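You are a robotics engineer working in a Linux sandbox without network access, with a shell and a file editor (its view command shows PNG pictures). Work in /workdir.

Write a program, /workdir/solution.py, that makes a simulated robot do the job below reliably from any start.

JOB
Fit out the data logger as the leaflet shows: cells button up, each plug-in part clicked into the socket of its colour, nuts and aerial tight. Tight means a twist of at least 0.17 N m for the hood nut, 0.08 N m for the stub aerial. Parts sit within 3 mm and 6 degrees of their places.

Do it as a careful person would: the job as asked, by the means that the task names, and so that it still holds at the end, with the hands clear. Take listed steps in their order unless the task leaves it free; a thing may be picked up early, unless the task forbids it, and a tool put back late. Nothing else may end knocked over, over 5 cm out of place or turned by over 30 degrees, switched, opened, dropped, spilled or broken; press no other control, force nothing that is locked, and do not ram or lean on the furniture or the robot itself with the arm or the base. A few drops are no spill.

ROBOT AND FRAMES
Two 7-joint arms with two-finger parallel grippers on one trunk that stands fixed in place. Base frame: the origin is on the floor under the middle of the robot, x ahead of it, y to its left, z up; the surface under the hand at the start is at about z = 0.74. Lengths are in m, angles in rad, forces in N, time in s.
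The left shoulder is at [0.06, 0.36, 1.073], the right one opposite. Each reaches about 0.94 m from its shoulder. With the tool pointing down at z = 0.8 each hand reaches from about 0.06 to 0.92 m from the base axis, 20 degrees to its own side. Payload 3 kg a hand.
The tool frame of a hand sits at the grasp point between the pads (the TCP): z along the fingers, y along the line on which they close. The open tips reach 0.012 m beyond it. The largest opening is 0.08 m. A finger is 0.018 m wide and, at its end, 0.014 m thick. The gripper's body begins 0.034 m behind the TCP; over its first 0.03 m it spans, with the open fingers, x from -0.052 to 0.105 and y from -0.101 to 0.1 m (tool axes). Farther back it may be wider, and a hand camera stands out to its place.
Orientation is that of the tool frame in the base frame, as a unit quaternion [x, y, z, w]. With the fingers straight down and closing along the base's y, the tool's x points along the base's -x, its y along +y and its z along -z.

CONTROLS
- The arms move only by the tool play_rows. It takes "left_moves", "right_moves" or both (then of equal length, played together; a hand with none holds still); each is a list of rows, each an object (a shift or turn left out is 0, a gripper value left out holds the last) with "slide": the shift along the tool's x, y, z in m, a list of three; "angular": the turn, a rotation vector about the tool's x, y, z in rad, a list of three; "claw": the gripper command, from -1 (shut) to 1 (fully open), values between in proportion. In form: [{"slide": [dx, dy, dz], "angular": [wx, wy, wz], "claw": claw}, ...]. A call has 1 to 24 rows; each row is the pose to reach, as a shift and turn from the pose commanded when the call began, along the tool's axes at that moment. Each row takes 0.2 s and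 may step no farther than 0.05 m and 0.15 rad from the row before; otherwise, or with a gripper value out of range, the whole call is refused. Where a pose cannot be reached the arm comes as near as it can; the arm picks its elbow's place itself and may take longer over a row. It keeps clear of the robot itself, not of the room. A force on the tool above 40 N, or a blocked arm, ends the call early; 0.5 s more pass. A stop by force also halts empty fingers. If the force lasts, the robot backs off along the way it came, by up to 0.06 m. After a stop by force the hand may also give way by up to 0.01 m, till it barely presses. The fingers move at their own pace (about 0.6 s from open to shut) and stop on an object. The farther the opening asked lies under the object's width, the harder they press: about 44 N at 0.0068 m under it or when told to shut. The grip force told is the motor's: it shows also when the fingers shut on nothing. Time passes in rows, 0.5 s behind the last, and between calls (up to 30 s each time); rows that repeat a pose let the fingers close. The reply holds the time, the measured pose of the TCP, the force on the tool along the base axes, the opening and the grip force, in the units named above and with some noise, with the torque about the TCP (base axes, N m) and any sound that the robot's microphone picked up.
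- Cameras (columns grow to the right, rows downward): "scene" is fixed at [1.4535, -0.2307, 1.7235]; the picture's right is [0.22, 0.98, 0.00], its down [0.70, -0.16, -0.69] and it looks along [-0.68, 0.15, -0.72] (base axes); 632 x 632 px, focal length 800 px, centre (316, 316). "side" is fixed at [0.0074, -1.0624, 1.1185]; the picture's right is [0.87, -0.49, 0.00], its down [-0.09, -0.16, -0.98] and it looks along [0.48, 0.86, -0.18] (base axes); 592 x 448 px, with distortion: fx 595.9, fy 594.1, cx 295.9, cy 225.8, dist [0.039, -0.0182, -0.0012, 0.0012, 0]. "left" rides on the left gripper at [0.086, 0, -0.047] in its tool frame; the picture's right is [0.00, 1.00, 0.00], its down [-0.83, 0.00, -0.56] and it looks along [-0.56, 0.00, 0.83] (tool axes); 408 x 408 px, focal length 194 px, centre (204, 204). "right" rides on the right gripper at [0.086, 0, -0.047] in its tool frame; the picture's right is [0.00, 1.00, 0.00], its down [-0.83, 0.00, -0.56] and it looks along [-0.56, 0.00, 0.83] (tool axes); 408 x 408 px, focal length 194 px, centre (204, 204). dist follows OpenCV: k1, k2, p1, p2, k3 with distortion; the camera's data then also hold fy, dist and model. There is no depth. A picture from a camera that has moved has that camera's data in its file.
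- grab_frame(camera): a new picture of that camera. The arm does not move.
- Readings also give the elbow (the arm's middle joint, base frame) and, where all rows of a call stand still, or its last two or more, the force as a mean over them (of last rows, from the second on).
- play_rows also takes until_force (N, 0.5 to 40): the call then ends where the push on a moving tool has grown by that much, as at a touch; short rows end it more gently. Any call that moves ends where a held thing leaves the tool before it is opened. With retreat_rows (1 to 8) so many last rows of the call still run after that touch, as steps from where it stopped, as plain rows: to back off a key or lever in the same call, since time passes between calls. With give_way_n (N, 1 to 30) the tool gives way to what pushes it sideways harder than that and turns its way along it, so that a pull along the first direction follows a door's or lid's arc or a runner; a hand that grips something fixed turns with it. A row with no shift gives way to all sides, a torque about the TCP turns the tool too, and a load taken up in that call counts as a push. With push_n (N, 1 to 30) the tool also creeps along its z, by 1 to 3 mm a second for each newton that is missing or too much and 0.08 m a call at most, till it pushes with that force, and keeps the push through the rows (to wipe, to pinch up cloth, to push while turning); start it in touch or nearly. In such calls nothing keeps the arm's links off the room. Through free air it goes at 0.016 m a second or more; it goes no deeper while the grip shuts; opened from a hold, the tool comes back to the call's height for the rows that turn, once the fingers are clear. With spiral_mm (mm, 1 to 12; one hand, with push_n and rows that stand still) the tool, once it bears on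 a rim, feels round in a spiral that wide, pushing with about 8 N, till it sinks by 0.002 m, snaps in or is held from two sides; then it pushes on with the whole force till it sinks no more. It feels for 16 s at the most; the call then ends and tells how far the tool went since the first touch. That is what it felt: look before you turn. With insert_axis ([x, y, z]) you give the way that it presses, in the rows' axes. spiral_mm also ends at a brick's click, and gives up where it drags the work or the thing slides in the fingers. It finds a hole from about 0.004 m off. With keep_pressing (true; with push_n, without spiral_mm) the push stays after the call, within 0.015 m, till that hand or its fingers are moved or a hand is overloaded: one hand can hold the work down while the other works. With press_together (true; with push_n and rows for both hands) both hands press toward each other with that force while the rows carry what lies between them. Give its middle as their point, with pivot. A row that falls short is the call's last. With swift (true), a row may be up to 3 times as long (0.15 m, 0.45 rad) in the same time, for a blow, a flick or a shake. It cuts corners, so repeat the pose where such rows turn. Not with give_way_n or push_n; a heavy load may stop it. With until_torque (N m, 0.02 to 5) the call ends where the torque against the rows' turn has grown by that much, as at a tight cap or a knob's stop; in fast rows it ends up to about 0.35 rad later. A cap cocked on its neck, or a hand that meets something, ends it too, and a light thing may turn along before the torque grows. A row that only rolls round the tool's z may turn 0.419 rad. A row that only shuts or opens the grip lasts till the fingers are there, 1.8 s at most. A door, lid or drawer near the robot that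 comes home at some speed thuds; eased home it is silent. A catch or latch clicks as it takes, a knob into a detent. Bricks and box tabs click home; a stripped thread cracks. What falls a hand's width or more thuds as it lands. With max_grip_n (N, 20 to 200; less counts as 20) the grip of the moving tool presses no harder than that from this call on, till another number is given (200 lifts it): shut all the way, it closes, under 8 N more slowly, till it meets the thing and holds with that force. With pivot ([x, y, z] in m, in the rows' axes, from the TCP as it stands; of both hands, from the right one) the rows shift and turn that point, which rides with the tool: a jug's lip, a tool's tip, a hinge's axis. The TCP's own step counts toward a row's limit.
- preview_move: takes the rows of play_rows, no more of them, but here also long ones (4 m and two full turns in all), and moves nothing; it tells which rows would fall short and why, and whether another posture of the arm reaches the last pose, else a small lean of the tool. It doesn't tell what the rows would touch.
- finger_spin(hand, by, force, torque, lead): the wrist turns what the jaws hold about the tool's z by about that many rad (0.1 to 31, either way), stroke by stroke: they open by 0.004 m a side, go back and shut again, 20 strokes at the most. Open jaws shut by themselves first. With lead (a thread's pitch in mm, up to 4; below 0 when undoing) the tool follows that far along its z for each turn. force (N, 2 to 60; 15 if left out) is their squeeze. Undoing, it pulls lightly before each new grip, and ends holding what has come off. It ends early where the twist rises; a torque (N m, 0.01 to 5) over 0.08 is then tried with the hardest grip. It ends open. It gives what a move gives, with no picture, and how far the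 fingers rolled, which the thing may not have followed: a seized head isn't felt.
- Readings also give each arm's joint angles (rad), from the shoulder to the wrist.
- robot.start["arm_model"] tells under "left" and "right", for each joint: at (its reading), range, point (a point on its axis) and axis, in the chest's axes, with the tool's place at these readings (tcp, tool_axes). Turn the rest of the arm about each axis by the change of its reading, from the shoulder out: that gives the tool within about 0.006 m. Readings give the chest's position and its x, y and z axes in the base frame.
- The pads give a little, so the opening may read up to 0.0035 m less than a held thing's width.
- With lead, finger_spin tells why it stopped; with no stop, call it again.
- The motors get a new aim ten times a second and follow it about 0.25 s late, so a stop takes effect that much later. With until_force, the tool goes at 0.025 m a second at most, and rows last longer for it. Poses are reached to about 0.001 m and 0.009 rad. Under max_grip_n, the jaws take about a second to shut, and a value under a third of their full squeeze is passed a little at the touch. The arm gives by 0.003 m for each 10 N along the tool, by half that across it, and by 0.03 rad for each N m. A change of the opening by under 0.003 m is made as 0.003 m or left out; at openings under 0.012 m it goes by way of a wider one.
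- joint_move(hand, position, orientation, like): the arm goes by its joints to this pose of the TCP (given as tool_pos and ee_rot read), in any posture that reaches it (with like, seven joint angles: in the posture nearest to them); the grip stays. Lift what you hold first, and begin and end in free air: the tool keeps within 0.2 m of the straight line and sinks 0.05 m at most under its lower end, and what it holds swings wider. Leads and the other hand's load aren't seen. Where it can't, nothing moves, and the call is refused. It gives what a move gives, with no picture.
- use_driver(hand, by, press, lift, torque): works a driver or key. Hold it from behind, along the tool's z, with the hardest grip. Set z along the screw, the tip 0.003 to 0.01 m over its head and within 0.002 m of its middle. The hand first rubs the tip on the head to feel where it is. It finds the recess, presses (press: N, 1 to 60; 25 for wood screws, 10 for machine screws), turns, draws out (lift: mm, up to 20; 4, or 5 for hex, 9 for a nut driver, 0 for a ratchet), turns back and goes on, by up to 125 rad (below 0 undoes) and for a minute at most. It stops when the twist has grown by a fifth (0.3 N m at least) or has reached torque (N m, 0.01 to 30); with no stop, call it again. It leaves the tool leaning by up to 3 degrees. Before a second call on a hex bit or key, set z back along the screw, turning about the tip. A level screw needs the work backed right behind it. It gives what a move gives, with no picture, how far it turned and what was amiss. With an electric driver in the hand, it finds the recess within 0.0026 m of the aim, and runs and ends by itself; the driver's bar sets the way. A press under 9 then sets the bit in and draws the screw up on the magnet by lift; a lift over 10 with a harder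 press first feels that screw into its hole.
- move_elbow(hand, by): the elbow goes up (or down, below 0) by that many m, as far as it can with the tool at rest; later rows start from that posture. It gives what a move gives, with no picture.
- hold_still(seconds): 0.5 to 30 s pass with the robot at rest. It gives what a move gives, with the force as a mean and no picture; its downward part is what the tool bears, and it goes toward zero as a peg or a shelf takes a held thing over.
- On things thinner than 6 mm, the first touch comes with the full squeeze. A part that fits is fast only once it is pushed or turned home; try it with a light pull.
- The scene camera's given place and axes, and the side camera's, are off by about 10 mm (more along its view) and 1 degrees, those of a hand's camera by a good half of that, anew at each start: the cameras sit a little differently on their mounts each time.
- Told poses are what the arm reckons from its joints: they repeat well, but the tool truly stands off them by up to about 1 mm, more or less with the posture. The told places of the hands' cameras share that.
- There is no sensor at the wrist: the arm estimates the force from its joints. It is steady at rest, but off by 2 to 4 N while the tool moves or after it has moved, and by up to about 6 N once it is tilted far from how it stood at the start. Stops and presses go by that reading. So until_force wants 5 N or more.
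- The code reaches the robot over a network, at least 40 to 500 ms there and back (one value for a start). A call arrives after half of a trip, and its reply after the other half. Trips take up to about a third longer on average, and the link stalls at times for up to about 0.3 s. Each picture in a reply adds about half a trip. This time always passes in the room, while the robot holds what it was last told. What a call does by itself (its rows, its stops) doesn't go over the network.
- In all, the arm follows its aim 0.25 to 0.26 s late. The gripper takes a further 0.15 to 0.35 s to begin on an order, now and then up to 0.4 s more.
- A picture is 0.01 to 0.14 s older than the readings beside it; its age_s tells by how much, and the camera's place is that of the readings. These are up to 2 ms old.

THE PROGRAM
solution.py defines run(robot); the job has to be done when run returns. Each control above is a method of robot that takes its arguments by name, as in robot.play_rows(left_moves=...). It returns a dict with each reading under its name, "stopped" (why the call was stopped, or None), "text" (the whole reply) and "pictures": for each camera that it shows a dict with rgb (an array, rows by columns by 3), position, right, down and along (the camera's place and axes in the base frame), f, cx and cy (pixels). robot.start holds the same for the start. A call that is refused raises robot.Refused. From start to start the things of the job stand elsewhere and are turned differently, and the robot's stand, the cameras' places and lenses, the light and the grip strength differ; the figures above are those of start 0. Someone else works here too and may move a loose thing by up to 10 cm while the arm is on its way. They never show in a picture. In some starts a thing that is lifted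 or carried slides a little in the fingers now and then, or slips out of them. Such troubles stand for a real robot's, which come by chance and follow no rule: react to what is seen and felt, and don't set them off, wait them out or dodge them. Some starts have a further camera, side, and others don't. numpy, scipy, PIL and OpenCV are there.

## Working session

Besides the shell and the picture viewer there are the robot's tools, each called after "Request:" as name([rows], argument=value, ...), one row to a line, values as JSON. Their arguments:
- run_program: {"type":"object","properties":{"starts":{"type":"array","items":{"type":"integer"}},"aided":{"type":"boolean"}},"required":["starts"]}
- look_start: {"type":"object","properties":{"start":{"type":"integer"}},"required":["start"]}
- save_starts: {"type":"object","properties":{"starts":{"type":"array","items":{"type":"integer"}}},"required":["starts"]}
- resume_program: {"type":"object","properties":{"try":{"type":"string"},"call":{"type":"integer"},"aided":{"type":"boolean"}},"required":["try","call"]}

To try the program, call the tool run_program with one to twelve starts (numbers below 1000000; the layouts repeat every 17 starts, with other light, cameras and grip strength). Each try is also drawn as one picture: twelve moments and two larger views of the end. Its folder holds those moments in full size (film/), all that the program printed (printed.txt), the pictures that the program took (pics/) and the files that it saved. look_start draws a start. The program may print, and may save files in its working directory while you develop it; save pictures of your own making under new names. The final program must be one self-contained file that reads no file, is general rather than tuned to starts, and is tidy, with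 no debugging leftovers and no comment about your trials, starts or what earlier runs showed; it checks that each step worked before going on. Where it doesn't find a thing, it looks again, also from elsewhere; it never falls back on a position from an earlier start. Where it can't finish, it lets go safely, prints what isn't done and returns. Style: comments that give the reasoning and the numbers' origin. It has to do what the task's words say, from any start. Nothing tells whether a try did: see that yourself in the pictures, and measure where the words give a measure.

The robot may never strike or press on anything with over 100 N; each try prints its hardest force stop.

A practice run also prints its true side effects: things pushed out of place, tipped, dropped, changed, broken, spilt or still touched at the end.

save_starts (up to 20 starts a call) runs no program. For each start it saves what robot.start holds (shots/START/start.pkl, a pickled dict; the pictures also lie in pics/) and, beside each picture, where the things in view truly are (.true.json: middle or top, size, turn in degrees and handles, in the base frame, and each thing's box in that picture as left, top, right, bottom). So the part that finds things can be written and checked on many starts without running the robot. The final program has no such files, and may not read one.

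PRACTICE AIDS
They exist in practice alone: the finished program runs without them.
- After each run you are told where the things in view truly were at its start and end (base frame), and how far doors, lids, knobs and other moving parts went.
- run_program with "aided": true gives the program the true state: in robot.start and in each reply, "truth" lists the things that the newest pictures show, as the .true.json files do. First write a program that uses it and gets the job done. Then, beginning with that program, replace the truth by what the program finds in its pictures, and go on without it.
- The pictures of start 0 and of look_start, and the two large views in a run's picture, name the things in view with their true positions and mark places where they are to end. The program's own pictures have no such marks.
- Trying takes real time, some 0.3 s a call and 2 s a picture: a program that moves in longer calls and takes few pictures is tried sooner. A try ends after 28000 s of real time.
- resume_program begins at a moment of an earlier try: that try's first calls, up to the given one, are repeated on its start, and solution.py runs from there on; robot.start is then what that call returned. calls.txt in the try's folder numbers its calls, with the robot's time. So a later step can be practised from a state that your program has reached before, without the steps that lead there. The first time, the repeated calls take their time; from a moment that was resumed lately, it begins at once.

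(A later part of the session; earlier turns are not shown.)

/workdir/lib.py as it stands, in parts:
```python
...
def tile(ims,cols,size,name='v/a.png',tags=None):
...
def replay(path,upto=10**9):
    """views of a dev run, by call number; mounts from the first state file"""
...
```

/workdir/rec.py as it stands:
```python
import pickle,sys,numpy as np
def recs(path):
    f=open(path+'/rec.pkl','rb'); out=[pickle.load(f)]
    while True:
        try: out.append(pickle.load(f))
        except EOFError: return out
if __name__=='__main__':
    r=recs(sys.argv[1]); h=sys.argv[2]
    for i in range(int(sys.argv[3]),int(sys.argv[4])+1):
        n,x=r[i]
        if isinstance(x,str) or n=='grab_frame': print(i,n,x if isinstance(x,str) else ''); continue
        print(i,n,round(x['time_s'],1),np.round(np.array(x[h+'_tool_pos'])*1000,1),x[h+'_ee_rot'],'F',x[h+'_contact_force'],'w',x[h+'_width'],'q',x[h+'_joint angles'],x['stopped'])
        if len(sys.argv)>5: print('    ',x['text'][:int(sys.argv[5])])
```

```bash
cd /workdir && cat src/j_job.py
```

```text
# ---------------------------------------------------------------- the job

# The twist to reach in N m: half as much again as asked for, since the wrist only estimates it.
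TWISTS = {NUT: 0.25, AERIAL: 0.12}
# Push fits take up to about 25 N, and the force reads up to 6 N off; over 40 N the robot backs away.
FIRM = 32


class Seating:
    """A part that stands in its seat but is not known to be home, and how it got there."""

    def __init__(self, arm, seat, clicks):
        self.arm, self.part, self.seat, self.clicks = arm, arm.held, seat, clicks
        self.hand = seat @ inverse(arm.hold)
        self.felt_home = False


class Job(Workshop):
    """Carries out the steps."""

    def __init__(self, robot):
        super().__init__(robot)
        self.seating = None   # of the part that was fitted last, until it is confirmed
        self.doubted = None   # where a last look lately failed to see a part

    @property
    def todo(self):
        return STEPS[len(self.fitted) - bool(self.seating):]

    def run(self):
        self.find_base()
        views = [view for arm in self.arms for view in self.calibrate(arm)]
        self.persist(partial(self.take_stock, views))
        self.persist(self.secure_board)
        while self.todo:
            self.persist(self.advance)

    def take_stock(self, views):
        """A part that doesn't show yet is looked for again when its turn comes."""
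        self.survey(views)
        return True

    def persist(self, action):
        """Repeats an action until it is through, with a fresh look after every trouble."""
        shaken = False
        for _ in range(14):
            try:
                if shaken:
                    self.let_go()
                    self.seek_gone()
                    self.survey()
                    shaken = False
                if action():
                    return
            except Trouble as trouble:
                print(f"{self.todo[0].name}: {trouble}")
                self.gone += [trouble.gone] if trouble.gone else []
                shaken = True
        raise Trouble("too many attempts have failed")

    def let_go(self):
        for arm in self.arms:
            if arm.held:
                self.park(arm)

    def clear_hands(self):
        """Puts down what is held and takes the hands out of the way, as far as that can be done."""
        for action in (self.let_go, *(partial(self.rest, arm) for arm in self.arms)):
            try:
                action()
            except Trouble as trouble:
                print(f"While clearing the hands: {trouble}")

    def seat_of(self, step):
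        host = next((part for part in self.fitted if part.kind is step.host), self.base)
        return host, host.pose @ step.seat

    def candidates(self, kind):
        parts = [part for part in self.loose if part.kind is kind]
        if not parts:
            raise Trouble(f"no {kind.name} is to be seen")
        return parts

    def secure_board(self):
        """Brings the board nearer if, once the cells stand in the way, no hand could take it well."""
        board = self.candidates(BOARD)[0]
        *before, step = STEPS[:[step.kind for step in STEPS].index(BOARD) + 1]
        used = [part for part in self.loose if part.kind in (CELL, CANISTER, BOARD)]
        room = Room(self.kit, self.things(used) + [Part(s.kind, self.kit @ s.seat) for s in before])
        plan = best_plan(self.arms, board, {"fit": 0}, room, self.kit @ step.seat)
        if plan.arm and (plan.grasp.cost < 3.5 or board.moves):
            return True
        self.fetch(board)
        return False

    def advance(self):
        """Works on the next step; tells whether its part is fitted now."""
        step = self.todo[0]
        if self.seating:
            self.drive_home(step)
        else:
            # What has fallen onto the logger is cleared away first.
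            strays = [part for part in self.loose
                      if BASE.solids[0].gap(carry(inverse(self.kit), part.place) * (1, 1, 0)) < 10 * MM]
            parts = strays[:1] or self.candidates(step.kind)
            part = parts[0] if len(parts) == 1 else min(parts, key=lambda part: self.plan(part, step).cost)
            arm = self.fetch(part, step if part.kind is step.kind else None)
            if not arm:
                return False
            self.fit(arm, step)
        self.confirm(step)
        return True

    # ------------------------------------------------------------ taking parts

    def plan(self, part, step, without=()):
        """The cheapest plan to fit a part in a step, or, failing that, to move it to a better place."""
        # Moving a part is a detour, and all the more so if it has not helped before.
        detour = 4 + 4 * part.moves if step else 0
        roles = {**({"fit": 0, "give": 0} if step else {}), "move": detour, "free": detour + 4}
        return best_plan(self.arms, part, roles, self.room([part, *without]), step and self.seat_of(step)[1])

    def in_the_way(self, part, step, cost):
        """The neighbour whose removal makes the part cheaper to get than that cost, if any."""
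        def gap(other):
            return other.shape.gap(carry(inverse(other.pose), part.place)).item()

        near = sorted((other for other in self.loose
                       if other is not part and other.moves < 2 and gap(other) < 0.12), key=gap)[:6]
        efforts = [self.plan(other, None).cost + 4 + 4 * other.moves + 6 * other.kind.is_large for other in near]
        totals = [effort + self.plan(part, step, [other]).cost if effort < cost else np.inf
                  for effort, other in zip(efforts, near)]
        if min(totals, default=np.inf) < cost:
            return near[np.argmin(totals)]
        # Where no single one helps, they go one by one.
        return next((other for effort, other in zip(efforts, near) if effort < cost == np.inf), None)

    def fetch(self, part, step=None):
        """Gives the arm that holds the part ready to fit; None where a part was only moved."""
        views, plan = self.size_up(part, step)
        neighbour = self.in_the_way(part, step, plan.cost) if plan.cost > 7 else None
        if neighbour:
            views, plan = self.size_up(neighbour, None)
        if not plan.arm:
            raise Trouble(f"no hand can get at the {part.name}")
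        self.pick(plan.arm, plan.grasp, views)
        if plan.role in ("move", "free"):
            self.park(plan.arm)
            return None
        return self.hand_over(plan.arm, step) if plan.role == "give" else plan.arm

    def size_up(self, part, step):
        views = self.inspect(part)
        if not views:
            raise Trouble(f"the {part.name} is not where it was", part)
        return views, self.plan(part, step)

    def pick(self, arm, grasp, views):
        part = grasp.part
        on_part, before = inverse(part.pose) @ grasp.pose, part.pose
        self.travel(arm, shift(z=40 * MM) @ grasp.pose, grasp.opening)
        # A last look shows whether someone has moved the part, and this posture's own small error.
        last = self.look(arm)
        search = self.search([last], [part])
        if search.track(part, (2, 2, 0.4), (0.1, 0.1, 3)) > 0.05 and distance(part.pose, before) < 4 * MM:
            fit_edges(part, [*views, last], leeway((2, 2, 0.3), (0.1, 0.1, 3)), search.known, (1.5,))
        else:
            part.pose = before
            # A part that was found in the same place again is merely hard to see from here.
            if self.doubted is None or distance(self.doubted, before) > 3 * MM:
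                self.doubted = before
                self.loose.remove(part)
                raise Trouble(f"the {part.name} seems to have moved", part)
        goal = part.pose @ on_part
        goal[2, 3] = grasp.pose[2, 3]
        # The arm's own error is the same along one line, so the second move takes it out.
        arm.move(shift(z=22 * MM) @ goal, speed=0.06)
        arm.feel_to(goal)
        self.close_on(arm, grasp)
        self.loose.remove(part)
        arm.take(part, grasp.hold)
        arm.move(shift(z=25 * MM) @ arm.pose, speed=0.06)

    def close_on(self, arm, grasp):
        arm.shut()
        width = arm.width
        if not -grasp.slack < width - grasp.width < 3 * MM:
            arm.open(grasp.opening)
            raise Trouble(f"the fingers closed to {width / MM:.0f} mm, not {grasp.width / MM:.0f} mm")

    def check_hold(self, arm, views, also=()):
        """Measures how the part sits in the fingers, where it may have slid or swivelled."""
        part, tool, hold = arm.held, arm.pose, arm.hold
        search = self.search(views, also=also)
        # A slight swivel is more likely an error of the picture: then only the shift is taken.
        for swivel in (3 if part.kind.is_large else 8, 0.3):
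            part.pose = tool @ hold
            if search.track(part, (1.5, 0.2, 3), (0.3, swivel, 0.3), tool[:3, :3]) > presence(part.kind):
                arm.hold = inverse(tool) @ part.pose
            if np.linalg.norm(difference(arm.hold, hold)[3:]) > (1.5 if part.kind.is_large else 5) * DEG:
                break
        part.pose = tool @ arm.hold

    def hand_over(self, giver, step):
        """Passes a part held by its foot to the other hand, which takes it by its head."""
        part, taker = giver.held, self.rig.other(giver)
        plan = handover(giver, part.kind, giver.hold, giver.width, self.seat_of(step)[1], self.room())
        if plan is None:
            raise Trouble(f"the {part.name} can't be handed over as it is held")
        grasp = plan.grasp
        self.travel(giver, plan.offer)
        ready = grasp.pose @ shift(z=-45 * MM)
        self.carry_over(taker, shift(y=taker.side * 0.09) @ ready, grasp.opening)
        taker.move(ready)
        try:
            views = [self.look(giver), self.look(taker)]
            self.check_hold(giver, views, [view.hand for view in views])
            goal = giver.pose @ giver.hold @ inverse(grasp.hold)
            if hands_gap(giver.width, inverse(giver.pose) @ goal, grasp.opening) < 1 * MM:
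                raise Trouble(f"the {part.name} has slid too far to be handed over")
            taker.move(goal @ shift(z=-22 * MM), speed=0.06)
            taker.feel_to(goal)
            self.close_on(taker, grasp)
            giver.held = None
            taker.take(part, grasp.hold)
            giver.open(giver.width + 18 * MM)
        finally:
            taker.move(taker.pose @ shift(z=-50 * MM), speed=0.1)
            giver.move(shift(y=giver.side * 0.1) @ giver.pose)
        return taker

    def park(self, arm):
        """Puts the held part down on a free place."""
        part = arm.held
        self.travel(arm, shift(z=30 * MM) @ parking(arm, self.kit, self.room()))
        self.check_hold(arm, [self.look(arm)])
        goal = parking(arm, self.kit, self.room())
        self.travel(arm, shift(z=12 * MM) @ goal)
        arm.move(shift(z=-3 * MM) @ goal, until_force=TOUCH)
        part.pose, part.moves = arm.pose @ arm.hold, part.moves + 1
        self.loose.append(part)
        arm.release()

    # ------------------------------------------------------------ fitting parts

    def fit(self, arm, step):
        """Brings the held part into its seat, pushes or turns it home and lets go."""
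        part, clicks = arm.held, self.rig.clicks
        for _ in range(3):
            seat = self.aim(arm, step)
            if self.insert(arm, step, seat @ inverse(arm.hold)):
                break
            arm.withdraw()
        else:
            raise Trouble(f"the {part.name} finds no way in")
        part.pose, self.seating, arm.held = seat, Seating(arm, seat, clicks), None
        self.fitted.append(part)
        if part.kind in TWISTS:
            self.tighten(arm, TWISTS[part.kind])
        else:
            arm.release()

    def aim(self, arm, step):
        """Holds the part above its seat and looks at both; gives the seat as seen from there."""
        part, (host, seat) = arm.held, self.seat_of(step)
        _, seat = placing(arm, part.kind, arm.hold, arm.width, seat, self.room())
        if seat is None:
            raise Trouble(f"the hand has no room to fit the {part.name}")
        self.travel(arm, shift(z=step.entry + 16 * MM) @ seat @ inverse(arm.hold))
        view = self.look(arm)
        self.check_hold(arm, [view])
        # Seen from this very posture, the host is off by the same millimetre as the hand.
        seen = Thing(host.shape, host.pose)
        fit_edges(seen, [view], leeway((1, 1, 0.3), (0.05, 0.05, 0.4)), [part, *self.things([host])])
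        return seen.pose @ inverse(host.pose) @ seat

    def insert(self, arm, step, goal):
        """Lowers the hand to the goal, feeling for the hole and pushing; tells whether the part is in."""
        def depth():
            return step.entry - (arm.pose[2, 3] - goal[2, 3])

        clicks = self.rig.clicks
        arm.move(shift(z=step.entry + 6 * MM) @ goal, speed=0.04)
        arm.move(shift(z=-1 * MM) @ goal, until_force=TOUCH)
        # On a rim the pads give by a millimetre at the first touch, and by two under a firm push.
        for on_rim, trust in ((1.3 * MM, 0.5), (2.5 * MM, 1), (2.5 * MM, 0)):
            if depth() < on_rim:
                arm.feel_round()
            if step.kind in TWISTS:
                if depth() > 2.5 * MM:
                    break
                continue
            # Feeling round drags the hand aside, so the hole lies between there and the aim.
            aside = (arm.pose - goal)[:2, 3] * (1 - trust)
            arm.push(shift(*aside) @ goal, 15 if step.kind.is_large else FIRM)
            if self.rig.clicks > clicks or not step.clicks and depth() > step.entry - 2 * MM:
                return True
        return depth() > 2.5 * MM

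    def tighten(self, arm, twist):
        """Turns a nut or the aerial until the twist rises, then tries it again in a harder grip."""
        tight = False
        try:
            for _ in range(7):   # a call turns by some 16 rad, and a nut needs 38
                why = self.rig.call("finger_spin", hand=arm.name, by=1 if tight else 31,
                                    force=45 if tight else 28, torque=twist, lead=1.0)
                if tight and "torque asked" in why:
                    return
                if "no room" in why:
                    break
                tight = "torque asked" in why
                arm.unwind()
            raise Trouble("it doesn't get tight")
        finally:
            arm.release()

    def drive_home(self, step):
        """Works a part the rest of the way in where it stands; pulling it out could lift its host."""
        seating = self.seating
        arm, part = seating.arm, seating.part
        if part.kind in TWISTS:
            self.rest(arm)   # by that way the arm comes back in a fresh posture
            self.travel(arm, shift(z=30 * MM) @ seating.hand, 2 * part.shape.corners[:, 0].max() + 10 * MM)
            arm.feel_to(seating.hand)
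            self.tighten(arm, TWISTS[part.kind])
            seating.felt_home = True
        else:
            top = carry(seating.seat, part.shape.corners[:, 2].max() * Z)
            goal = hand_pose(top + FINGER_REACH * Z, lean_and_yaw(seating.hand)[1])
            self.travel(arm, shift(z=step.entry + 10 * MM) @ goal, 0)
            arm.move(goal, until_force=TOUCH)
            arm.push(goal, FIRM + 2)
            seating.felt_home = arm.pose[2, 3] < goal[2, 3] + 2.2 * MM
            arm.withdraw()

    def confirm(self, step):
        """Makes sure that the part is home: by its click, or else by looking."""
        seating = self.seating
        part, seat = seating.part, seating.seat

        def errors(views):
            """Whether the part is off its seat, and whether it stands too high."""
            part.pose = seat
            quality = self.search(views, [part]).track(part, (1, 1, 5), 1 if large else (2, 2, 1))
            *aside, above = part.place - seat[:3, 3]
            tilted = angle_between(part.pose[:3, 2], seat[:3, 2]) > 5 * DEG
            return quality < presence(part.kind) or np.hypot(*aside) > 3 * MM or tilted, above > 2.5 * MM

        large = part.kind.is_large
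        if not (step.clicks and self.rig.clicks > seating.clicks):
            views = [self.look(seating.arm)]
            # One view will do for a small part that looks right.
            off, high = errors(views)
            if large or off or high:
                off, high = errors(views + self.look_round(part))
            if off or high and large:
                self.seating = None
                raise Trouble(f"the {part.name} is not in its place", self.fitted.pop())
            if (high or step.clicks) and not seating.felt_home:
                raise Trouble(f"the {part.name} is not home yet")
        part.pose = frame((*part.place[:2], seat[2, 3]), swing(part.pose[:3, 2], Z) @ part.pose[:3, :3])
        self.seating = None


def run(robot):
    job = Job(robot)
    try:
        job.run()
    except Trouble as trouble:
        print(f"Giving up, as {trouble}. Not done: {', '.join(step.name for step in job.todo)}.")
    finally:
        if job.base:
            job.clear_hands()
```

```bash
cd /workdir && cat devwrap.py; cat lib.py; cat lg.sh; cat t11.py; cat build.sh; cat drops.json; ls runs | tail -30; nproc; free -g
```

```text
# ================= development harness (not part of the final program)
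import pickle, time as _time, traceback, os
np.set_printoptions(precision=1, suppress=True, linewidth=200)
class _D: robot=None; truth=None; log=None; calls=0; job=None; pics=0; t=0; rec=[]
def L(*a): print(f'[{_D.t:6.1f} c{_D.calls} p{_D.pics}]',*a,file=_D.log,flush=True)
_KN={'lithium cell':CELL,'desiccant canister':CANISTER,'blade fuse':MODULES[2],'memory module':MODULES[1],'radio module':MODULES[0],'hood nut':NUT,'circuit board':BOARD,'logger hood':HOOD}
def _err(p):
    if not _D.truth or not hasattr(p,'kind'): return ''
    c=[t for t in _D.truth if _KN.get(t['name']) is p.kind or (t['name']=='terminal plug' and p.kind in PLUGS)]
    if not c: return ''
    mid=carry(p.pose,p.shape.middle); t=min(c,key=lambda t:np.linalg.norm(t['centre']-mid))
    return f" ERR {(mid-t['centre'])*1000} tilt {angle_between(p.pose[:3,2],Z)/DEG:.0f}/{t['tilt']}"
def _d6(d): return np.r_[d[:3]*1000,d[3:]/DEG]
class _Proxy:
    def __init__(s,r): s._r=r; s.start=r.start; s.Refused=r.Refused
    def __getattr__(s,n):
        f=getattr(s._r,n)
        def g(**k):
            _D.calls+=1
            try: r=f(**k)
            except s._r.Refused as e: L('REFUSED',n,str(e)[:300]); L('   args',k); pickle.dump((n,str(e)),_D.recf); raise
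            rr={a:b for a,b in r.items() if a not in('pictures',)}
            if n=='grab_frame':
                _D.pics+=1; _D.truth=r.get('truth')
                rr['pictures']={c:{**p,'rgb':cv2.imencode('.png',np.asarray(p['rgb']))[1]} for c,p in r['pictures'].items() if c==k['camera']}
            else: _D.t=r['time_s']
            _D.rec.append((n,rr)); pickle.dump((n,rr),_D.recf); _D.recf.flush()
            extra=[l for l in r['text'].split('\n') if any(w in l for w in('heard','went since','rolled','felt','short','note'))]
            opts={a:b for a,b in k.items() if not a.endswith('_moves') and a not in('seconds','camera','max_grip_n','insert_axis','position','orientation','like')}
            if r['stopped'] or extra or (opts and list(opts) not in(['until_force'],['hand'])):
                h=k.get('hand') or ('left' if 'left_moves' in k else 'right')
                L('   call',n,opts,'->',r['stopped'],extra,np.array(r[h+'_tool_pos'])*1000,'F',r[h+'_contact_force'],'w',r[h+'_width'])
            return r
        return g
def _wrap(cls,name,after=None,before=None):
    f=getattr(cls,name)
    def g(self,*a,**k):
        pre=before(self,*a,**k) if before else None
        try: r=f(self,*a,**k)
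        except Trouble as e:
            if not getattr(e,'seen',0): e.seen=1; L('TROUBLE in',name,':',e)
            raise
        if after: after(self,r,pre,*a,**k)
        return r
    setattr(cls,name,g)
def _pl(p):
    if p.arm is None: return 'NONE'
    g=p.grasp; l,y=lean_and_yaw(g.pose)
    return f'{g.part.name} {p.arm.name} {p.role} cost {p.cost:.1f}/{g.cost:.1f} yaw {y/DEG:.0f} lean {np.linalg.norm(l)/DEG:.0f} w {g.width*1000:.0f}/{g.opening*1000:.0f} at {g.pose[:3,3]*1000}'
def _pp(p): return f'{p.name} {p.place*1000} q {getattr(p,"quality",0):.2f}{_err(p)}'
_wrap(Search,'track',lambda s,r,pre,p,sh,tu,axes=np.eye(3):L('   track',p.name,'moved',_d6(np.kron(np.eye(2),axes).T@difference(p.pose,pre)),f'q {p.quality:.2f}',_err(p)),lambda s,p,*a,**k:p.pose)
_wrap(Workshop,'inspect',lambda s,r,pre,p:L('  inspect',len(r),_pp(p),'moved',round(distance(pre,p.pose)*1000,1)),lambda s,p:p.pose)
_wrap(Workshop,'survey',lambda s,r,pre,*a:pre and L('  survey missing',[k.name for k in s.missing()]),lambda s,*a:s.missing())
_wrap(Search,'find',lambda s,r,pre,k,m,reach,ph=None:ph is not None and [L('  found',len(r),'of',len(k),'in',len(s.views),'views')]+[L('     ' if len(k)>5 else '  +',_pp(p)) for p in r])
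_wrap(Workshop,'calibrate',lambda s,r,pre,a:L('  calibrate',a.name,len(r),difference(a.mount,a.told_mount)*1000,s.base.place*1000))
_wrap(Job,'pick',None,lambda s,a,g,v:L('  pick',_pl(_D.plans.get(id(g)))))
_D.plans={}
_wrap(Job,'plan',lambda s,r,pre,*a:_D.plans.__setitem__(id(r.grasp),r))
_wrap(Job,'hand_over',lambda s,r,pre,*a:L('  handed over w',r.width))
_wrap(Job,'park',lambda s,r,pre,a:L('  parked',_pp(s.loose[-1])))
_wrap(Arm,'push',lambda a,r,pre,g,f:L('  push: before',pre,'after',(a.pose-g)[:3,3]*1000,'click' if a.rig.clicks>_D.clicks else ''),lambda a,g,f:(a.pose-g)[:3,3]*1000)
_wrap(Job,'insert',lambda s,r,pre,a,st,g:L('  inserted',r,(a.pose-g)[:3,3]*1000),lambda s,a,st,g:setattr(_D,'clicks',s.rig.clicks))
_wrap(Job,'confirm',lambda s,r,pre,st:L('  FITTED',st.name))
for _n in('fit','tighten','fetch','drive_home'): _wrap(Job,_n)
for _n in('travel','seek_gone'): _wrap(Workshop,_n)
_KINDS=[s.kind for s in STEPS]; _D.clicks=0
def _snap(j):
    L('STEP',j.todo[0].name,f'cpu {_time.process_time():.0f}'); _D.job=j
    if j.seating: return
    st=dict(base=j.base.pose,loose=[(_KINDS.index(p.kind),p.pose,p.moves) for p in j.loose],fitted=[(_KINDS.index(p.kind),p.pose,0) for p in j.fitted],
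            arms=[{k:v for k,v in a.__dict__.items() if k not in('rig','held')} for a in j.arms],calls=_D.calls,reading={k:v for k,v in j.rig.reading.items() if k!='pictures'})
    pickle.dump(st,open(f'state{_D.calls:04}.pkl','wb'))
_wrap(Job,'advance',None,_snap)
def _restore(robot,st):
    j=Job.__new__(Job); j.rig=Rig.__new__(Rig); j.rig.robot=robot; j.rig.reading=st['reading']; j.arms=j.rig.arms=[Arm.__new__(Arm) for _ in range(2)]
    for a,d in zip(j.arms,st['arms']): a.__dict__.update(d); a.rig=j.rig; a.held=None
    j.base=Thing(BASE,st['base']); j.doubted=j.seating=None; j.gone=[]; j.phantoms=[]; j.rig.clicks=0
    def mk(i,p,m): q=Part(_KINDS[i],p); q.moves=m; return q
    j.loose=[mk(*x) for x in st['loose']]; j.fitted=[mk(*x) for x in st['fitted']]
    return j
# development: a step that fails four times is skipped, so that one try shows more
def _persist(self,action):
    bad=0; shaken=False
    for _ in range(14):
        try:
            if shaken: self.let_go(); self.seek_gone(); self.survey(); shaken=False
            if action(): return
        except Trouble as trouble:
            if not getattr(trouble,'seen',0): L('TROUBLE',trouble)
            self.gone+=[trouble.gone] if trouble.gone else []
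            bad+=1; shaken=True; _D.bad+='left the fingers' not in str(trouble)
            if bad==4 or _D.bad>9 or 'to be seen' in str(trouble): break
    L('SKIPPED',self.todo[0].name); print('SKIPPED',self.todo[0].name)
    if _D.bad>9 or self.todo[0].kind in (BOARD,HOOD) or action!=self.advance: raise Trouble('dev stop')
    self.let_go(); self.gone.clear()
    k=self.todo[0].kind
    if self.seating: self.seating=None
    elif k not in self.missing():
        p=[p for p in self.loose if p.kind is k][0]; self.loose.remove(p); self.fitted.append(p)
    else: self.fitted.append(Part(k,shift(2,2,0)))
_D.bad=0
Job.persist=_persist
# development: lets go of a carried part on purpose, to practise the recovery. drops.json: {start: {step name: share of the last swing}}
_D.drops={}; _D.aiming=False
_aim=Job.aim
def _aim2(self,arm,step):
    _D.aiming=step.name
    try: return _aim(self,arm,step)
    finally: _D.aiming=None
Job.aim=_aim2
_swing=Arm.swing_to
def _swing2(self,goal):
    if self.held and _D.aiming in _D.drops:
        t=_D.drops.pop(_D.aiming); q=self.solve(self.pose)
        q=self.read('joint angles') if q is None else q
        _swing(self,self.forward(q+t*(self.solve(goal)-q))[0]); L('  TEST DROP',self.held.name,self.pose[:3,3]*1000)
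        self.rig.robot.play_rows(**{self.name+'_moves':[{'claw':min(1,2*(self.width+0.008)/WIDEST-1)},{},{}]})
        self.play([{'claw':-1}])
    _swing(self,goal)
Arm.swing_to=_swing2
_run=run
def run(robot):
    import json,re
    _D.log=open('log.txt','w'); _D.recf=open('rec.pkl','wb')
    pickle.dump({k:v for k,v in robot.start.items()},_D.recf)
    n=re.findall(r'start(\d+)',os.getcwd())[-1]
    if os.path.exists('/workdir/drops.json'): _D.drops=json.load(open('/workdir/drops.json')).get(n,{})
    robot=_Proxy(robot)
    try:
        if robot.start.get('time_s',1)>0:
            st=pickle.load(open('/workdir/resume.pkl','rb')); _D.calls=st['calls']; j=_restore(robot,st)
            j.rig.call('hold_still',seconds=0.5)
            if os.path.exists('/workdir/hook.py'): exec(open('/workdir/hook.py').read(),dict(globals(),j=j))
            else:
                try:
                    while j.todo: j.persist(j.advance)
                except Trouble as e: print('gave up',e)
                j.clear_hands()
        else: _run(robot)
    except BaseException:
        L(traceback.format_exc()); print('CRASH',traceback.format_exc()[-300:])
    L('END',f'cpu {_time.process_time():.0f}')
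# offline helpers: loads src/*.py into this namespace
import glob,pickle,time,sys
for _f in sorted(glob.glob('/workdir/src/*.py')): exec(compile(open(_f).read(),_f,'exec'))
np.set_printoptions(precision=2,suppress=True,linewidth=170)
def load(path):
    kit,start,log=pickle.load(open(path+'/log.pkl','rb'))
    class Rb: pass
    Rb.start=start; rig=Rig(Rb); out=[]
    for tag,h,r,s in log:
        rig.reading=s; a=rig.arms[h=='right']; v=View(a,r['pictures'][h]); v.tag=tag; v.truth=r.get('truth'); v.raw=r['pictures'][h]['rgb']; out.append(v)
    return kit,rig,out
def draw(v,things,sc=3,crop=None,flip=True):
    im=cv2.resize(v.raw[:,:,::-1],None,fx=sc,fy=sc,interpolation=cv2.INTER_CUBIC).copy()
    for t in things:
        i,_=t.shape.visible_edges(carry(inverse(t.pose),v.eye))
        for p in v.project(carry(t.pose,t.shape.points[i])):
            if abs(p).max()<2000: cv2.circle(im,tuple(np.round((p+0.5)*sc-0.5).astype(int)),1 if sc>2.5 else 0,(0,255,0),-1)
    if crop is not None:
        c=v.project(crop[0]); r=crop[1]*v.f/np.linalg.norm(crop[0]-v.eye)
        im=cv2.getRectSubPix(im,(int(2*r*sc),int(2*r*sc)),tuple(np.clip(c,0,407)*sc))
    return im[::-1,::-1] if flip else im
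def tile(ims,cols,size,name='v/a.png',tags=None):
    o=[]
    for i,im in enumerate(ims):
        k=min(size/im.shape[1],size/im.shape[0]); r=cv2.resize(im,None,fx=k,fy=k,interpolation=cv2.INTER_AREA if k<1 else cv2.INTER_LINEAR)[:size,:size]
        if r.ndim==2: r=np.dstack([r]*3)
        c=np.zeros((size,size,3),np.uint8); c[:r.shape[0],:r.shape[1]]=r
        if tags: cv2.putText(c,str(tags[i]),(3,14),0,0.45,(0,255,255),1)
        o.append(c)
    while len(o)%cols: o.append(o[0]*0)
    cv2.imwrite('/workdir/'+name,np.vstack([np.hstack(o[i:i+cols]) for i in range(0,len(o),cols)]))
def calibrated(n,run='009'):
    import os
    kit,rig,vs=load(f'/workdir/runs/{run}_start{n}')
    f=f'/workdir/v/cal_{run}_{n}.pkl'
    if not os.path.exists(f):
        out=[]
        for a in rig.arms:
            mine=[v for v in vs if v.arm is a and v.tag in('start','base','hood','survey')]
            bv=[v for v in mine if v.tag=='base']
            rough_mount(a,mine); base=Thing(BASE,max([rough_kit(v) for v in bv],key=lambda f:f[0])[1])
            print(fit_mount(a,base,bv)); out.append((a.mount,base.pose))
        pickle.dump(out,open(f,'wb'))
    out=pickle.load(open(f,'rb'))
    for a,o in zip(rig.arms,out): a.mount=o[0]
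    rig.kit=out[0][1]
    return kit,rig,vs
KN={'lithium cell':CELL,'desiccant canister':CANISTER,'blade fuse':MODULES[2],'memory module':MODULES[1],'radio module':MODULES[0],'hood nut':NUT,'circuit board':BOARD,'logger hood':HOOD}
def truths(truth):
    out=[];k=3
    for t in truth:
        if t['name']=='terminal plug': out.append((PLUGS[k],t)); k-=1
        elif t['name'] in KN: out.append((KN[t['name']],t))
    return out
def compare(p,truth):
    c=[t for k,t in truths(truth) if k is p.kind]
    if not c: return f'{p.name[:8]:8} {p.pose[:3,3]*1000} tilt {angle_between(p.pose[:3,2],Z)/DEG:.0f}'
    mid=carry(p.pose,p.shape.middle)
    t=min(c,key=lambda t:np.linalg.norm(t['centre']-mid))
    dy=(heading(p.pose[:,0])/DEG-t['yaw']+90)%180-90
    return f"{p.name[:8]:8} {(mid-t['centre'])*1000} tilt {angle_between(p.pose[:3,2],Z)/DEG:.0f}/{t['tilt']} dyaw {dy:.0f}"
def errors(p,truth):
    c=[t for k,t in truths(truth) if k is p.kind]
    if not c: return None
    mid=carry(p.pose,p.shape.middle)
    t=min(c,key=lambda t:np.linalg.norm(t['centre']-mid))
    tilt=angle_between(p.pose[:3,2],Z)/DEG
    return np.linalg.norm(mid-t['centre'])*1000,abs(tilt-t['tilt'])
def show(p,truth,lim=(2.5,9)):
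    e=errors(p,truth)
    if e is None or e[0]>lim[0] or e[1]>lim[1] or p.quality<0.3: print('   ',compare(p,truth),round(p.quality,2))
from rec import recs
def replay(path,upto=10**9):
    """views of a dev run, by call number; mounts from the first state file"""
    import os
    r=recs(path)
    class Rb: start=r[0]
    rig=Rig(Rb); st=pickle.load(open(sorted(glob.glob(path+'/state*.pkl'))[0],'rb'))
    for a,d in zip(rig.arms,st['arms']): a.mount=d['mount']; a.light=d['light']
    out={}
    for i,(n,x) in enumerate(r[1:upto+1],1):
        if isinstance(x,str): continue
        if n=='grab_frame':
            (h,p),=x['pictures'].items(); p={**p,'rgb':cv2.imdecode(p['rgb'],1)}
            v=View(rig.arms[h=='right'],p); v.raw=p['rgb']; v.truth=x.get('truth'); v.call=i; out[i]=v
        else: rig.reading=x
    rig.kit=st['base']
    return rig,out
def state(path,call):
    f=[f for f in sorted(glob.glob(path+'/state*.pkl')) if int(f[-8:-4])<=call][-1]
    st=pickle.load(open(f,'rb')); K=[s.kind for s in STEPS]
    w=Job.__new__(Job); w.base=Thing(BASE,st['base']); w.gone=[]; w.phantoms=[]; w.seating=w.doubted=None
    def mk(i,p,m): q=Part(K[i],p); q.moves=m; return q
    w.loose=[mk(*x[:3]) for x in st['loose']]; w.fitted=[mk(*x[:3]) for x in st['fitted']]
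    return w
#!/bin/bash
# lg.sh RUN START [from-call] [lines]: log without the survey lists
grep -v '^\[[^]]*\]       [a-z]' runs/$1_start$2/log.txt | awk -v c=${3:-0} '{ if (match($0,/ c[0-9]+ /)) n=substr($0,RSTART+2,RLENGTH-3)+0; if (n>=c) print }' | sed 's/  */ /g; s/hand out of reach, approached as far as the arm can//' | cut -c1-${W:-230} | head -${4:-60}
from lib import *
def setup(path,call):
    r=recs(path); w=state(path,call)
    class Rb: start=r[0]
    w.rig=Rig(Rb); w.arms=w.rig.arms
    st=pickle.load(open(sorted(glob.glob(path+'/state*.pkl'))[0],'rb'))
    for a,d in zip(w.arms,st['arms']): a.mount=d['mount']; a.light=d['light']
    w.rig.reading=[x for n,x in r[1:call+1] if n!='grab_frame' and not isinstance(x,str)][-1]
    return w
def arc(a,goal):
    q0,q1=a.read('joint angles'),a.solve(goal); P=np.array([a.forward(q)[0][:3,3] for q in np.linspace(q0,q1,30)])
    d=unit(P[-1]-P[0]); off=(P-P[0])-np.outer((P-P[0])@d,d)
    print('goal',goal[:3,3]*1000,lean_and_yaw(goal),'\n',q0,q1,'dev',np.linalg.norm(off,axis=1).max(),'sink',min(P[0,2],P[-1,2])-P[:,2].min())
if __name__=='__main__':
    w=setup('runs/014_start2',506); R=w.arms[1]
    w.travel=lambda a,g,o=None: arc(a,g); w.look=lambda a:None
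    w.tour(R,[(-0.27,-0.18)],0.04)
    w=setup('runs/014_start9',240); R=w.arms[1]
    w2=state('runs/014_start9',360)
    for p in w2.loose:
        if p.kind.is_large: print(p.name,p.pose)
    part=[p for p in w.loose if p.kind is CANISTER][0]; w.loose.remove(part)
    hold=inverse(R.pose)@shift(z=0.051)@part.pose
    h=handover(R,CANISTER,hold,R.width,w.seat_of(w.todo[0])[1],w.room()); arc(R,h.offer)
    w=setup('runs/014_start9',92); R=w.arms[1]
    def tr(a,g,o=None):
        arc(a,g); print(w.room().lift(hand_at(g,WIDEST)),[a.solve(shift(z=z)@g) for z in (0.02,0.05,0.1)])
    w.travel=tr; w.look=lambda a:None
    t=np.array([0.765,-0.125,0.775]); w.view_of(R,t,t+(0.03,0,0.135))
#!/bin/bash
# build.sh dev|final
cd /workdir; cat src/*.py > solution.py
[ "$1" = dev ] && cat devwrap.py >> solution.py
mkdir -p bak; cp solution.py bak/$(date +%d_%H%M%S)_$1.py
python -c "import ast;ast.parse(open('solution.py').read())"; wc -l solution.py
{"1":{"cell 2":0.9,"blue plug":0.85,"nut 1":0.8},
 "6":{"white plug":0.8,"hood":0.5,"aerial":0.85},
 "10":{"circuit board":0.7,"memory module":0.85},
 "11":{"desiccant canister":0.8,"radio module":0.9,"hood":0.9}}
009_start11
009_start14
009_start2
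009_start4
009_start7
009_start9
010_start2
010_start9
011_start9
012_start2
012_start5
012_start9
013_start2
014_start2
014_start5
014_start9
015_start0
015_start12
015_start13
015_start2
015_start5
015_start9
016_start1
016_start10
016_start11
016_start12
016_start4
016_start6
016_start7
016_start8
2
               total        used        free      shared  buff/cache   available
Mem:               3           0           3           0           0           3
Swap:              0           0           0
```

```bash
cd /workdir && W=260 ./lg.sh 016 1 915 70; echo ------; W=260 ./lg.sh 016 4 700 50
```

```text
[1479.8 c919 p171] track fuse moved [-1.3 -0.1 0.3 -0.1 -1.7 0. ] q 0.54 ERR [-0.5 -1.4 -0.9] tilt 2/2
[1479.8 c919 p171] track fuse moved [-1.1 -0.1 0.2 -0.1 -0. 0. ] q 0.54 ERR [-0.5 -1.2 -0.8] tilt 0/2
[1483.0 c921 p171] call play_rows {'until_force': 8} -> stopped in row 2 (left hand): the force on the tool changed by as much as was asked; the commanded pose now lies on the row's line, as far along as the tool got [] [573.9 71.9 802. ] F [-0.5, -1.6, -1.7] 
[1487.4 c922 p171] call play_rows {'until_force': 32} -> None ['heard: snap'] [574.3 71.9 796.4] F [-9.6, 2.2, 23.3] w 0.0113
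[1488.3 c923 p171] push: before [ 0.1 -0.4 6. ] after [ 0.4 -0.1 0.5] click
[1488.3 c923 p171] inserted True [ 0.4 -0.6 0.5]
[1490.4 c925 p171] FITTED fuse
[1490.4 c925 p171] STEP hood cpu 146
[1501.7 c935 p174] inspect 3 hood [645.5 355.1 750.5] q 0.50 ERR [ 0.4 0.1 -0.3] tilt 0/0 moved 0.5
[1501.7 c935 p174] pick hood left fit cost 0.2/0.0 yaw 0 lean 0 w 24/33 at [645.4 355.1 830. ]
[1507.6 c939 p175] track hood moved [ 0.5 -0.1 -0.3 0. -0.1 -0. ] q 0.43 ERR [ 0.8 -0. -0.6] tilt 0/0
[1522.1 c948 p176] track hood moved [-1.2 0.1 -0.2 0.1 0.1 0.2] q 0.25 ERR [ 0. -1.1 -0.2] tilt 0/0
[1522.1 c948 p176] track hood moved [-1.4 0. -0.1 0.2 0. -0. ] q 0.25 ERR [ 0. -1.2 -0.3] tilt 0/0
[1525.7 c950 p176] call play_rows {'until_force': 8} -> stopped in row 2 (left hand): the force on the tool changed by as much as was asked; the commanded pose now lies on the row's line, as far along as the tool got [] [609.7 91.3 841.8] F [-0.5, -0.8, -3.3] 
[1528.2 c951 p176] call play_rows {'until_force': 15} -> stopped in row 9 (left hand): the force on the tool changed by as much as was asked; the commanded pose now lies on the row's line, as far along as the tool got [] [609.8 91.4 841.7] F [0.3, -1.9, -2.5] 
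[1528.2 c951 p176] push: before [ 0.1 -0.3 4.3] after [ 0.2 -0.2 4.2] 
[1530.8 c952 p176] call play_rows {'until_force': 15} -> stopped in row 10 (left hand): the force on the tool changed by as much as was asked; the commanded pose now lies on the row's line, as far along as the tool got [] [609.7 91.4 841.7] F [0.6, -1.8, -2.9]
[1530.8 c952 p176] push: before [ 0.3 -0.6 4.2] after [ 0.2 -0.6 4.2] 
[1533.5 c953 p176] call play_rows {'until_force': 15} -> stopped in row 10 (left hand): the force on the tool changed by as much as was asked; the commanded pose now lies on the row's line, as far along as the tool got [] [609.7 91.4 841.6] F [0.0, -0.6, -2.2]
[1533.5 c953 p176] push: before [0. 0. 4.2] after [0. 0. 4.1] 
[1533.5 c953 p176] inserted True [ 0.2 -0.6 4.1]
[1536.6 c957 p177] track hood moved [ 0.3 0.2 4.6 -0.1 -0.7 0.1] q 0.36 ERR [-0.5 -0.2 -0.2] tilt 1/0
[1547.6 c967 p180] track hood moved [ 0.1 0.5 4.5 -0.1 -0.2 0.1] q 0.46 ERR [-0.3 0.1 -0.2] tilt 0/0
[1547.6 c967 p180] TROUBLE in confirm : the hood is not in its place
[1560.0 c976 p183] found 0 of 1 in 3 views
[1601.8 c1007 p193] found 0 of 1 in 10 views
[1673.2 c1057 p209] found 0 of 1 in 22 views
[1735.4 c1096 p221] REFUSED joint_move it found no way there; nothing moved
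[1735.4 c1096 p221] args {'hand': 'left', 'position': [0.06972571627548166, 0.3678044903245373, 1.1362760621201502], 'like': [-2.78234, -1.5987450315380476, -0.1276334325396711, 2.8133632881878605, 0.09217334223050756, 2.4144222495919787, -2.7032254402353844],
[1735.4 c1097 p221] REFUSED joint_move it found no way there; nothing moved
[1735.4 c1097 p221] args {'hand': 'left', 'position': [0.06972571627548166, 0.4178044903245373, 1.1862760621201502], 'like': [-1.4010833036383747, -1.64788, 7.537679913431627e-05, 2.6981934083314947, 0.00014965002174042378, 2.091552588133013, -1.40142310863094
[1735.4 c1098 p221] REFUSED joint_move it found no way there; nothing moved
[1735.4 c1098 p221] args {'hand': 'left', 'position': [0.06972571627548166, 0.3678044903245373, 1.1362760621201502], 'like': [-2.78234, -1.5987450315380476, -0.1276334325396711, 2.8133632881878605, 0.09217334223050756, 2.4144222495919787, -2.7032254402353844],
[1739.6 c1100 p221] REFUSED joint_move it found no way there; nothing moved
[1739.6 c1100 p221] args {'hand': 'left', 'position': [0.06972571627548166, 0.3678044903245373, 1.1362760621201502], 'like': [-2.78234, -1.5987450315380476, -0.1276334325396711, 2.8133632881878605, 0.09217334223050756, 2.4144222495919787, -2.7032254402353844],
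[1739.6 c1101 p221] REFUSED joint_move it found no way there; nothing moved
[1739.6 c1101 p221] args {'hand': 'left', 'position': [0.06972571627548166, 0.3678044903245373, 1.1362760621201502], 'like': [-2.78234, -1.5987450315380476, -0.1276334325396711, 2.8133632881878605, 0.09217334223050756, 2.4144222495919787, -2.7032254402353844],
[1739.6 c1102 p221] REFUSED joint_move it found no way there; nothing moved
[1739.6 c1102 p221] args {'hand': 'left', 'position': [0.06972571627548166, 0.3678044903245373, 1.1362760621201502], 'like': [-2.78234, -1.5987450315380476, -0.1276334325396711, 2.8133632881878605, 0.09217334223050756, 2.4144222495919787, -2.7032254402353844],
[1739.6 c1102 p221] TROUBLE in travel : every move of the left arm was refused
[1739.6 c1102 p221] found 0 of 1 in 18 views
[1739.6 c1102 p221] survey missing ['hood']
[1739.6 c1102 p221] STEP hood cpu 165
[1739.6 c1102 p221] TROUBLE in advance : no hood is to be seen
[1739.6 c1102 p221] SKIPPED hood
[1739.6 c1102 p221] END cpu 165
------
[1019.4 c707 p131] inspect 3 hood [702.8 395.2 749.4] q 0.42 ERR [-0.6 -0.8 -0.6] tilt 4/4 moved 1.1
[1019.4 c707 p131] pick hood left fit cost 0.7/0.5 yaw -3 lean 0 w 24/33 at [705.6 400.4 830.2]
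[1025.1 c711 p132] track hood moved [ 0.2 0.3 -0.1 -0. 0. -0.1] q 0.35 ERR [-0.3 -0.5 -0.6] tilt 4/4
[1038.5 c720 p133] track hood moved [ 2.1 -0.3 -0.4 0. 0.4 0. ] q 0.27 ERR [ 1. 2.3 -0.2] tilt 0/3
[1038.5 c720 p133] track hood moved [ 1.3 -0.1 -0.2 -0. 0.2 0.2] q 0.26 ERR [ 1.1 1.6 -0.3] tilt 0/3
[1041.2 c722 p133] call play_rows {'until_force': 8} -> stopped in row 2 (left hand): the force on the tool changed by as much as was asked; the commanded pose now lies on the row's line, as far along as the tool got [] [611.2 88.3 856.6] F [-0.4, 1.3, -3.5] w
[1044.2 c723 p133] call play_rows {'push_n': 10, 'spiral_mm': 4} -> stopped in row 8 (left hand): it sank and bears again, or is held from two sides; the commanded pose is now the measured one ['the left tool went since the first touch: [-0.0001, 0.0018, -0.00
[1046.8 c724 p133] call play_rows {'until_force': 15} -> stopped in row 10 (left hand): the force on the tool changed by as much as was asked; the commanded pose now lies on the row's line, as far along as the tool got [] [611.3 90. 851.2] F [0.4, 1.3, -0.8] w
[1046.8 c724 p133] push: before [-0. 0.6 11.8] after [ 0.9 0.7 11.6] 
[1049.2 c725 p133] call play_rows {'until_force': 15} -> stopped in row 9 (left hand): the force on the tool changed by as much as was asked; the commanded pose now lies on the row's line, as far along as the tool got [] [610.8 90. 851.2] F [-0.9, 1.3, -2.5] w
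[1049.2 c725 p133] push: before [ 0.9 1.3 11.6] after [ 0.4 1.3 11.6] 
[1051.5 c726 p133] call play_rows {'until_force': 15} -> stopped in row 8 (left hand): the force on the tool changed by as much as was asked; the commanded pose now lies on the row's line, as far along as the tool got [] [611.3 90.6 851.3] F [-1.1, 0.6, -2.2] 
[1051.5 c726 p133] push: before [ 0. 0. 11.6] after [ 0.5 0.6 11.7] 
[1051.5 c726 p133] inserted True [ 0.9 1.9 11.7]
[1054.6 c730 p134] track hood moved [ 0.6 -1.2 12.1 -1.9 0.4 0.7] q 0.42 ERR [-0.8 0.9 -0. ] tilt 2/3
[1064.2 c740 p137] track hood moved [ 1.2 -3.3 11.4 -2.9 0.2 0. ] q 0.53 ERR [-0.4 -0.3 -0.7] tilt 3/3
[1064.2 c740 p137] TROUBLE in confirm : the hood is not in its place
[1075.0 c749 p140] found 0 of 1 in 3 views
[1110.6 c780 p150] found 1 of 1 in 10 views
[1110.6 c780 p150] + hood [611.3 89. 770.5] q 0.18 ERR [-0.7 0. -0.3] tilt 0/3
[1127.0 c790 p153] track hood moved [ 0.2 -2.5 0.1 -2.8 -0. -1.3] q 0.48 ERR [-0.5 -0.3 -0.3] tilt 3/3
[1127.0 c790 p153] inspect 3 hood [611.5 86.5 770.6] q 0.48 ERR [-0.5 -0.3 -0.3] tilt 3/3 moved 2.5
[1127.0 c790 p153] survey missing []
[1127.0 c790 p153] STEP hood cpu 107
[1138.2 c799 p156] track hood moved [ 0. 0. -0.2 -0. 0. -0. ] q 0.47 ERR [-0.5 -0.2 -0.4] tilt 3/3
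[1138.2 c799 p156] inspect 3 hood [611.5 86.5 770.4] q 0.47 ERR [-0.5 -0.2 -0.4] tilt 3/3 moved 0.2
[1138.2 c799 p156] pick hood left fit cost 0.2/0.0 yaw -90 lean 0 w 24/33 at [611.6 90.4 849.8]
[1145.0 c803 p157] track hood moved [-0.3 0.1 -0.1 -0.1 -0. 0. ] q 0.42 ERR [-0.8 -0. -0.5] tilt 3/3
[1156.5 c812 p158] track hood moved [ 1. 0.1 0.7 0.1 -0.1 0. ] q 0.25 ERR [-0.2 0.9 -1. ] tilt 0/0
[1156.5 c812 p158] track hood moved [-0.6 0.1 0.6 0.2 -0.1 0. ] q 0.25 ERR [-0.1 -0.7 -1.1] tilt 0/0
[1159.4 c814 p158] call play_rows {'until_force': 8} -> stopped in row 2 (left hand): the force on the tool changed by as much as was asked; the commanded pose now lies on the row's line, as far along as the tool got [] [610.2 90.1 850.2] F [-0.1, 1.6, -2.6] w
[1161.7 c815 p158] call play_rows {'until_force': 15} -> stopped in row 8 (left hand): the force on the tool changed by as much as was asked; the commanded pose now lies on the row's line, as far along as the tool got [] [609.7 89.9 849.9] F [-1.4, 1.7, -2.1] 
[1161.7 c815 p158] push: before [ 0.2 0. 11.3] after [-0.3 -0.2 11. ] 
[1165.8 c816 p158] call play_rows {'until_force': 15} -> stopped in row 18 (left hand): the force on the tool changed by as much as was asked; the commanded pose now lies on the row's line, as far along as the tool got [] [609.6 90.4 840.4] F [-1.5, 2.5, -1.1]
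[1165.8 c816 p158] push: before [-0.2 -0.2 11. ] after [-0.3 0.3 1.5] 
[1165.8 c816 p158] inserted True [-0.3 0.3 1.5]
[1168.8 c820 p159] track hood moved [-1.5 0.1 -0.6 -0.2 -0. -0.8] q 0.43 ERR [-0.2 -0.1 -0.7] tilt 0/0
[1178.9 c830 p162] track hood moved [-1.6 -0.2 -0.7 -0.2 0.3 -0.8] q 0.54 ERR [-0. -0.4 -0.7] tilt 0/0
[1178.9 c830 p162] FITTED hood
[1178.9 c830 p162] STEP nut 1 cpu 110
[1193.3 c840 p165] inspect 3 nut [ 688.7 -100. 760.8] q 0.51 ERR [-0.3 0. 0.7] tilt 0/0 moved 0.6
[1193.3 c840 p165] pick nut left fit cost 0.8/0.0 yaw 154 lean 0 w 24/33 at [ 688.7 -100. 770.8]
[1204.2 c845 p166] track nut moved [ 0.9 -0.1 -0.1 -0. -0. -0. ] q 0.56 ERR [ 0.7 -0.1 0.6] tilt 0/0
[1217.2 c854 p167] track nut moved [-0.5 0.1 1.5 0. -0.4 -0. ] q 0.59 ERR [-0.7 0.2 -0.8] tilt 0/0
[1217.2 c854 p167] track nut moved [-0.4 0.1 1.5 -0. -0. -0. ] q 0.59 ERR [-0.8 0.3 -0.8] tilt 0/0
[1219.9 c856 p167] call play_rows {'until_force': 8} -> stopped in row 2 (left hand): the force on the tool changed by as much as was asked; the commanded pose now lies on the row's line, as far along as the tool got [] [608.5 200.5 856.7] F [0.5, 0.7, -0.6] w
[1237.5 c857 p167] call play_rows {'push_n': 10, 'spiral_mm': 4} -> None ['the left tool went since the first touch: [-0.0015, 0.0003, -0.0001]'] [607.3 201.8 850.6] F [-5.4, 3.5, 13.6] w 0.0242
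[1237.5 c857 p167] inserted True [-0.9 1.5 4.9]
[1304.8 c858 p167] call finger_spin {'hand': 'left', 'by': 31, 'force': 28, 'torque': 0.25, 'lead': 1.0} -> None ['fingers rolled: 19.199'] [607.2 201.3 848.6] F [-1.6, 1.8, -1.9] w 0.0381
[1377.7 c860 p167] call finger_spin {'hand': 'left', 'by': 31, 'force': 28, 'torque': 0.25, 'lead': 1.0} -> None ['fingers rolled: 18.326'] [607.3 201. 846.6] F [-0.4, 0.5, -0.4] w 0.0366
```

```bash
cd /workdir && ls runs/016_start1 | head -20; ls runs/016_start1/film | head -20; cat > t20.py <<'E'
from lib import *
rig,vs=replay('runs/016_start1',980)
ks=[k for k in vs if 944<=k<=977]
print(ks)
for t in vs[967].truth: print({k:t[k] for k in t if k in('name','centre','tilt','yaw','size')})
print(rig.kit)
tile([cv2.resize(vs[k].raw[::-1,::-1,::-1],None,fx=1.5,fy=1.5,interpolation=cv2.INTER_CUBIC) for k in ks[:6]],3,600,tags=ks)
E
python t20.py
```

```text
calls.txt
film
film.png
log.txt
pics
printed.txt
rec.pkl
solution.py
state0060.pkl
state0092.pkl
state0127.pkl
state0151.pkl
state0183.pkl
state0228.pkl
state0255.pkl
state0287.pkl
state0317.pkl
state0364.pkl
state0396.pkl
state0438.pkl
00_0s.png
01_43s.png
02_129s.png
03_184s.png
04_294s.png
05_408s.png
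06_626s.png
07_864s.png
08_1069s.png
09_1248s.png
10_1537s.png
11_1740s.png
[948, 957, 961, 964, 967, 970, 973, 976]
{'name': 'lithium cell', 'centre': [0.646, 0.17, 0.784], 'size': [0.026, 0.026, 0.05], 'yaw': 43.0, 'tilt': 0}
{'name': 'lithium cell', 'centre': [0.647, 0.05, 0.784], 'size': [0.026, 0.026, 0.05], 'yaw': -134.0, 'tilt': 0}
{'name': 'lithium cell', 'centre': [0.647, 0.091, 0.784], 'size': [0.026, 0.026, 0.05], 'yaw': 138.0, 'tilt': 0}
{'name': 'lithium cell', 'centre': [0.647, 0.13, 0.784], 'size': [0.026, 0.026, 0.05], 'yaw': -43.0, 'tilt': 0}
{'name': 'desiccant canister', 'centre': [0.647, 0.01, 0.776], 'size': [0.02, 0.02, 0.036], 'yaw': 111.0, 'tilt': 0}
{'name': 'circuit board', 'centre': [0.58, 0.091, 0.776], 'size': [0.194, 0.05, 0.011], 'yaw': -90.0, 'tilt': 0}
{'name': 'logger hood', 'centre': [0.61, 0.091, 0.809], 'size': [0.26, 0.144, 0.094], 'yaw': -90.0, 'tilt': 0}
{'name': 'terminal plug', 'centre': [0.574, 0.163, 0.786], 'size': [0.016, 0.012, 0.025], 'yaw': 90.0, 'tilt': 1}
{'name': 'terminal plug', 'centre': [0.574, 0.14, 0.786], 'size': [0.016, 0.012, 0.025], 'yaw': 90.0, 'tilt': 0}
{'name': 'terminal plug', 'centre': [0.574, 0.117, 0.786], 'size': [0.016, 0.012, 0.025], 'yaw': 90.0, 'tilt': 0}
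{'name': 'terminal plug', 'centre': [0.574, 0.094, 0.786], 'size': [0.016, 0.012, 0.025], 'yaw': 90.0, 'tilt': 0}
{'name': 'blade fuse', 'centre': [0.574, 0.072, 0.785], 'size': [0.013, 0.012, 0.022], 'yaw': 90.0, 'tilt': 1}
{'name': 'memory module', 'centre': [0.574, 0.048, 0.789], 'size': [0.019, 0.012, 0.032], 'yaw': 90.0, 'tilt': 0}
{'name': 'radio module', 'centre': [0.574, 0.02, 0.791], 'size': [0.025, 0.012, 0.036], 'yaw': 90.0, 'tilt': 0}
{'name': 'hood nut', 'centre': [0.736, -0.093, 0.76], 'size': [0.023, 0.023, 0.02], 'yaw': -60.0, 'tilt': 0}
{'name': 'hood nut', 'centre': [0.643, -0.232, 0.76], 'size': [0.023, 0.023, 0.02], 'yaw': 148.0, 'tilt': 0}
[[ 1.    0.   -0.    0.61]
 [-0.    1.   -0.    0.09]
 [ 0.    0.    1.    0.75]
 [ 0.    0.    0.    1.  ]]
```

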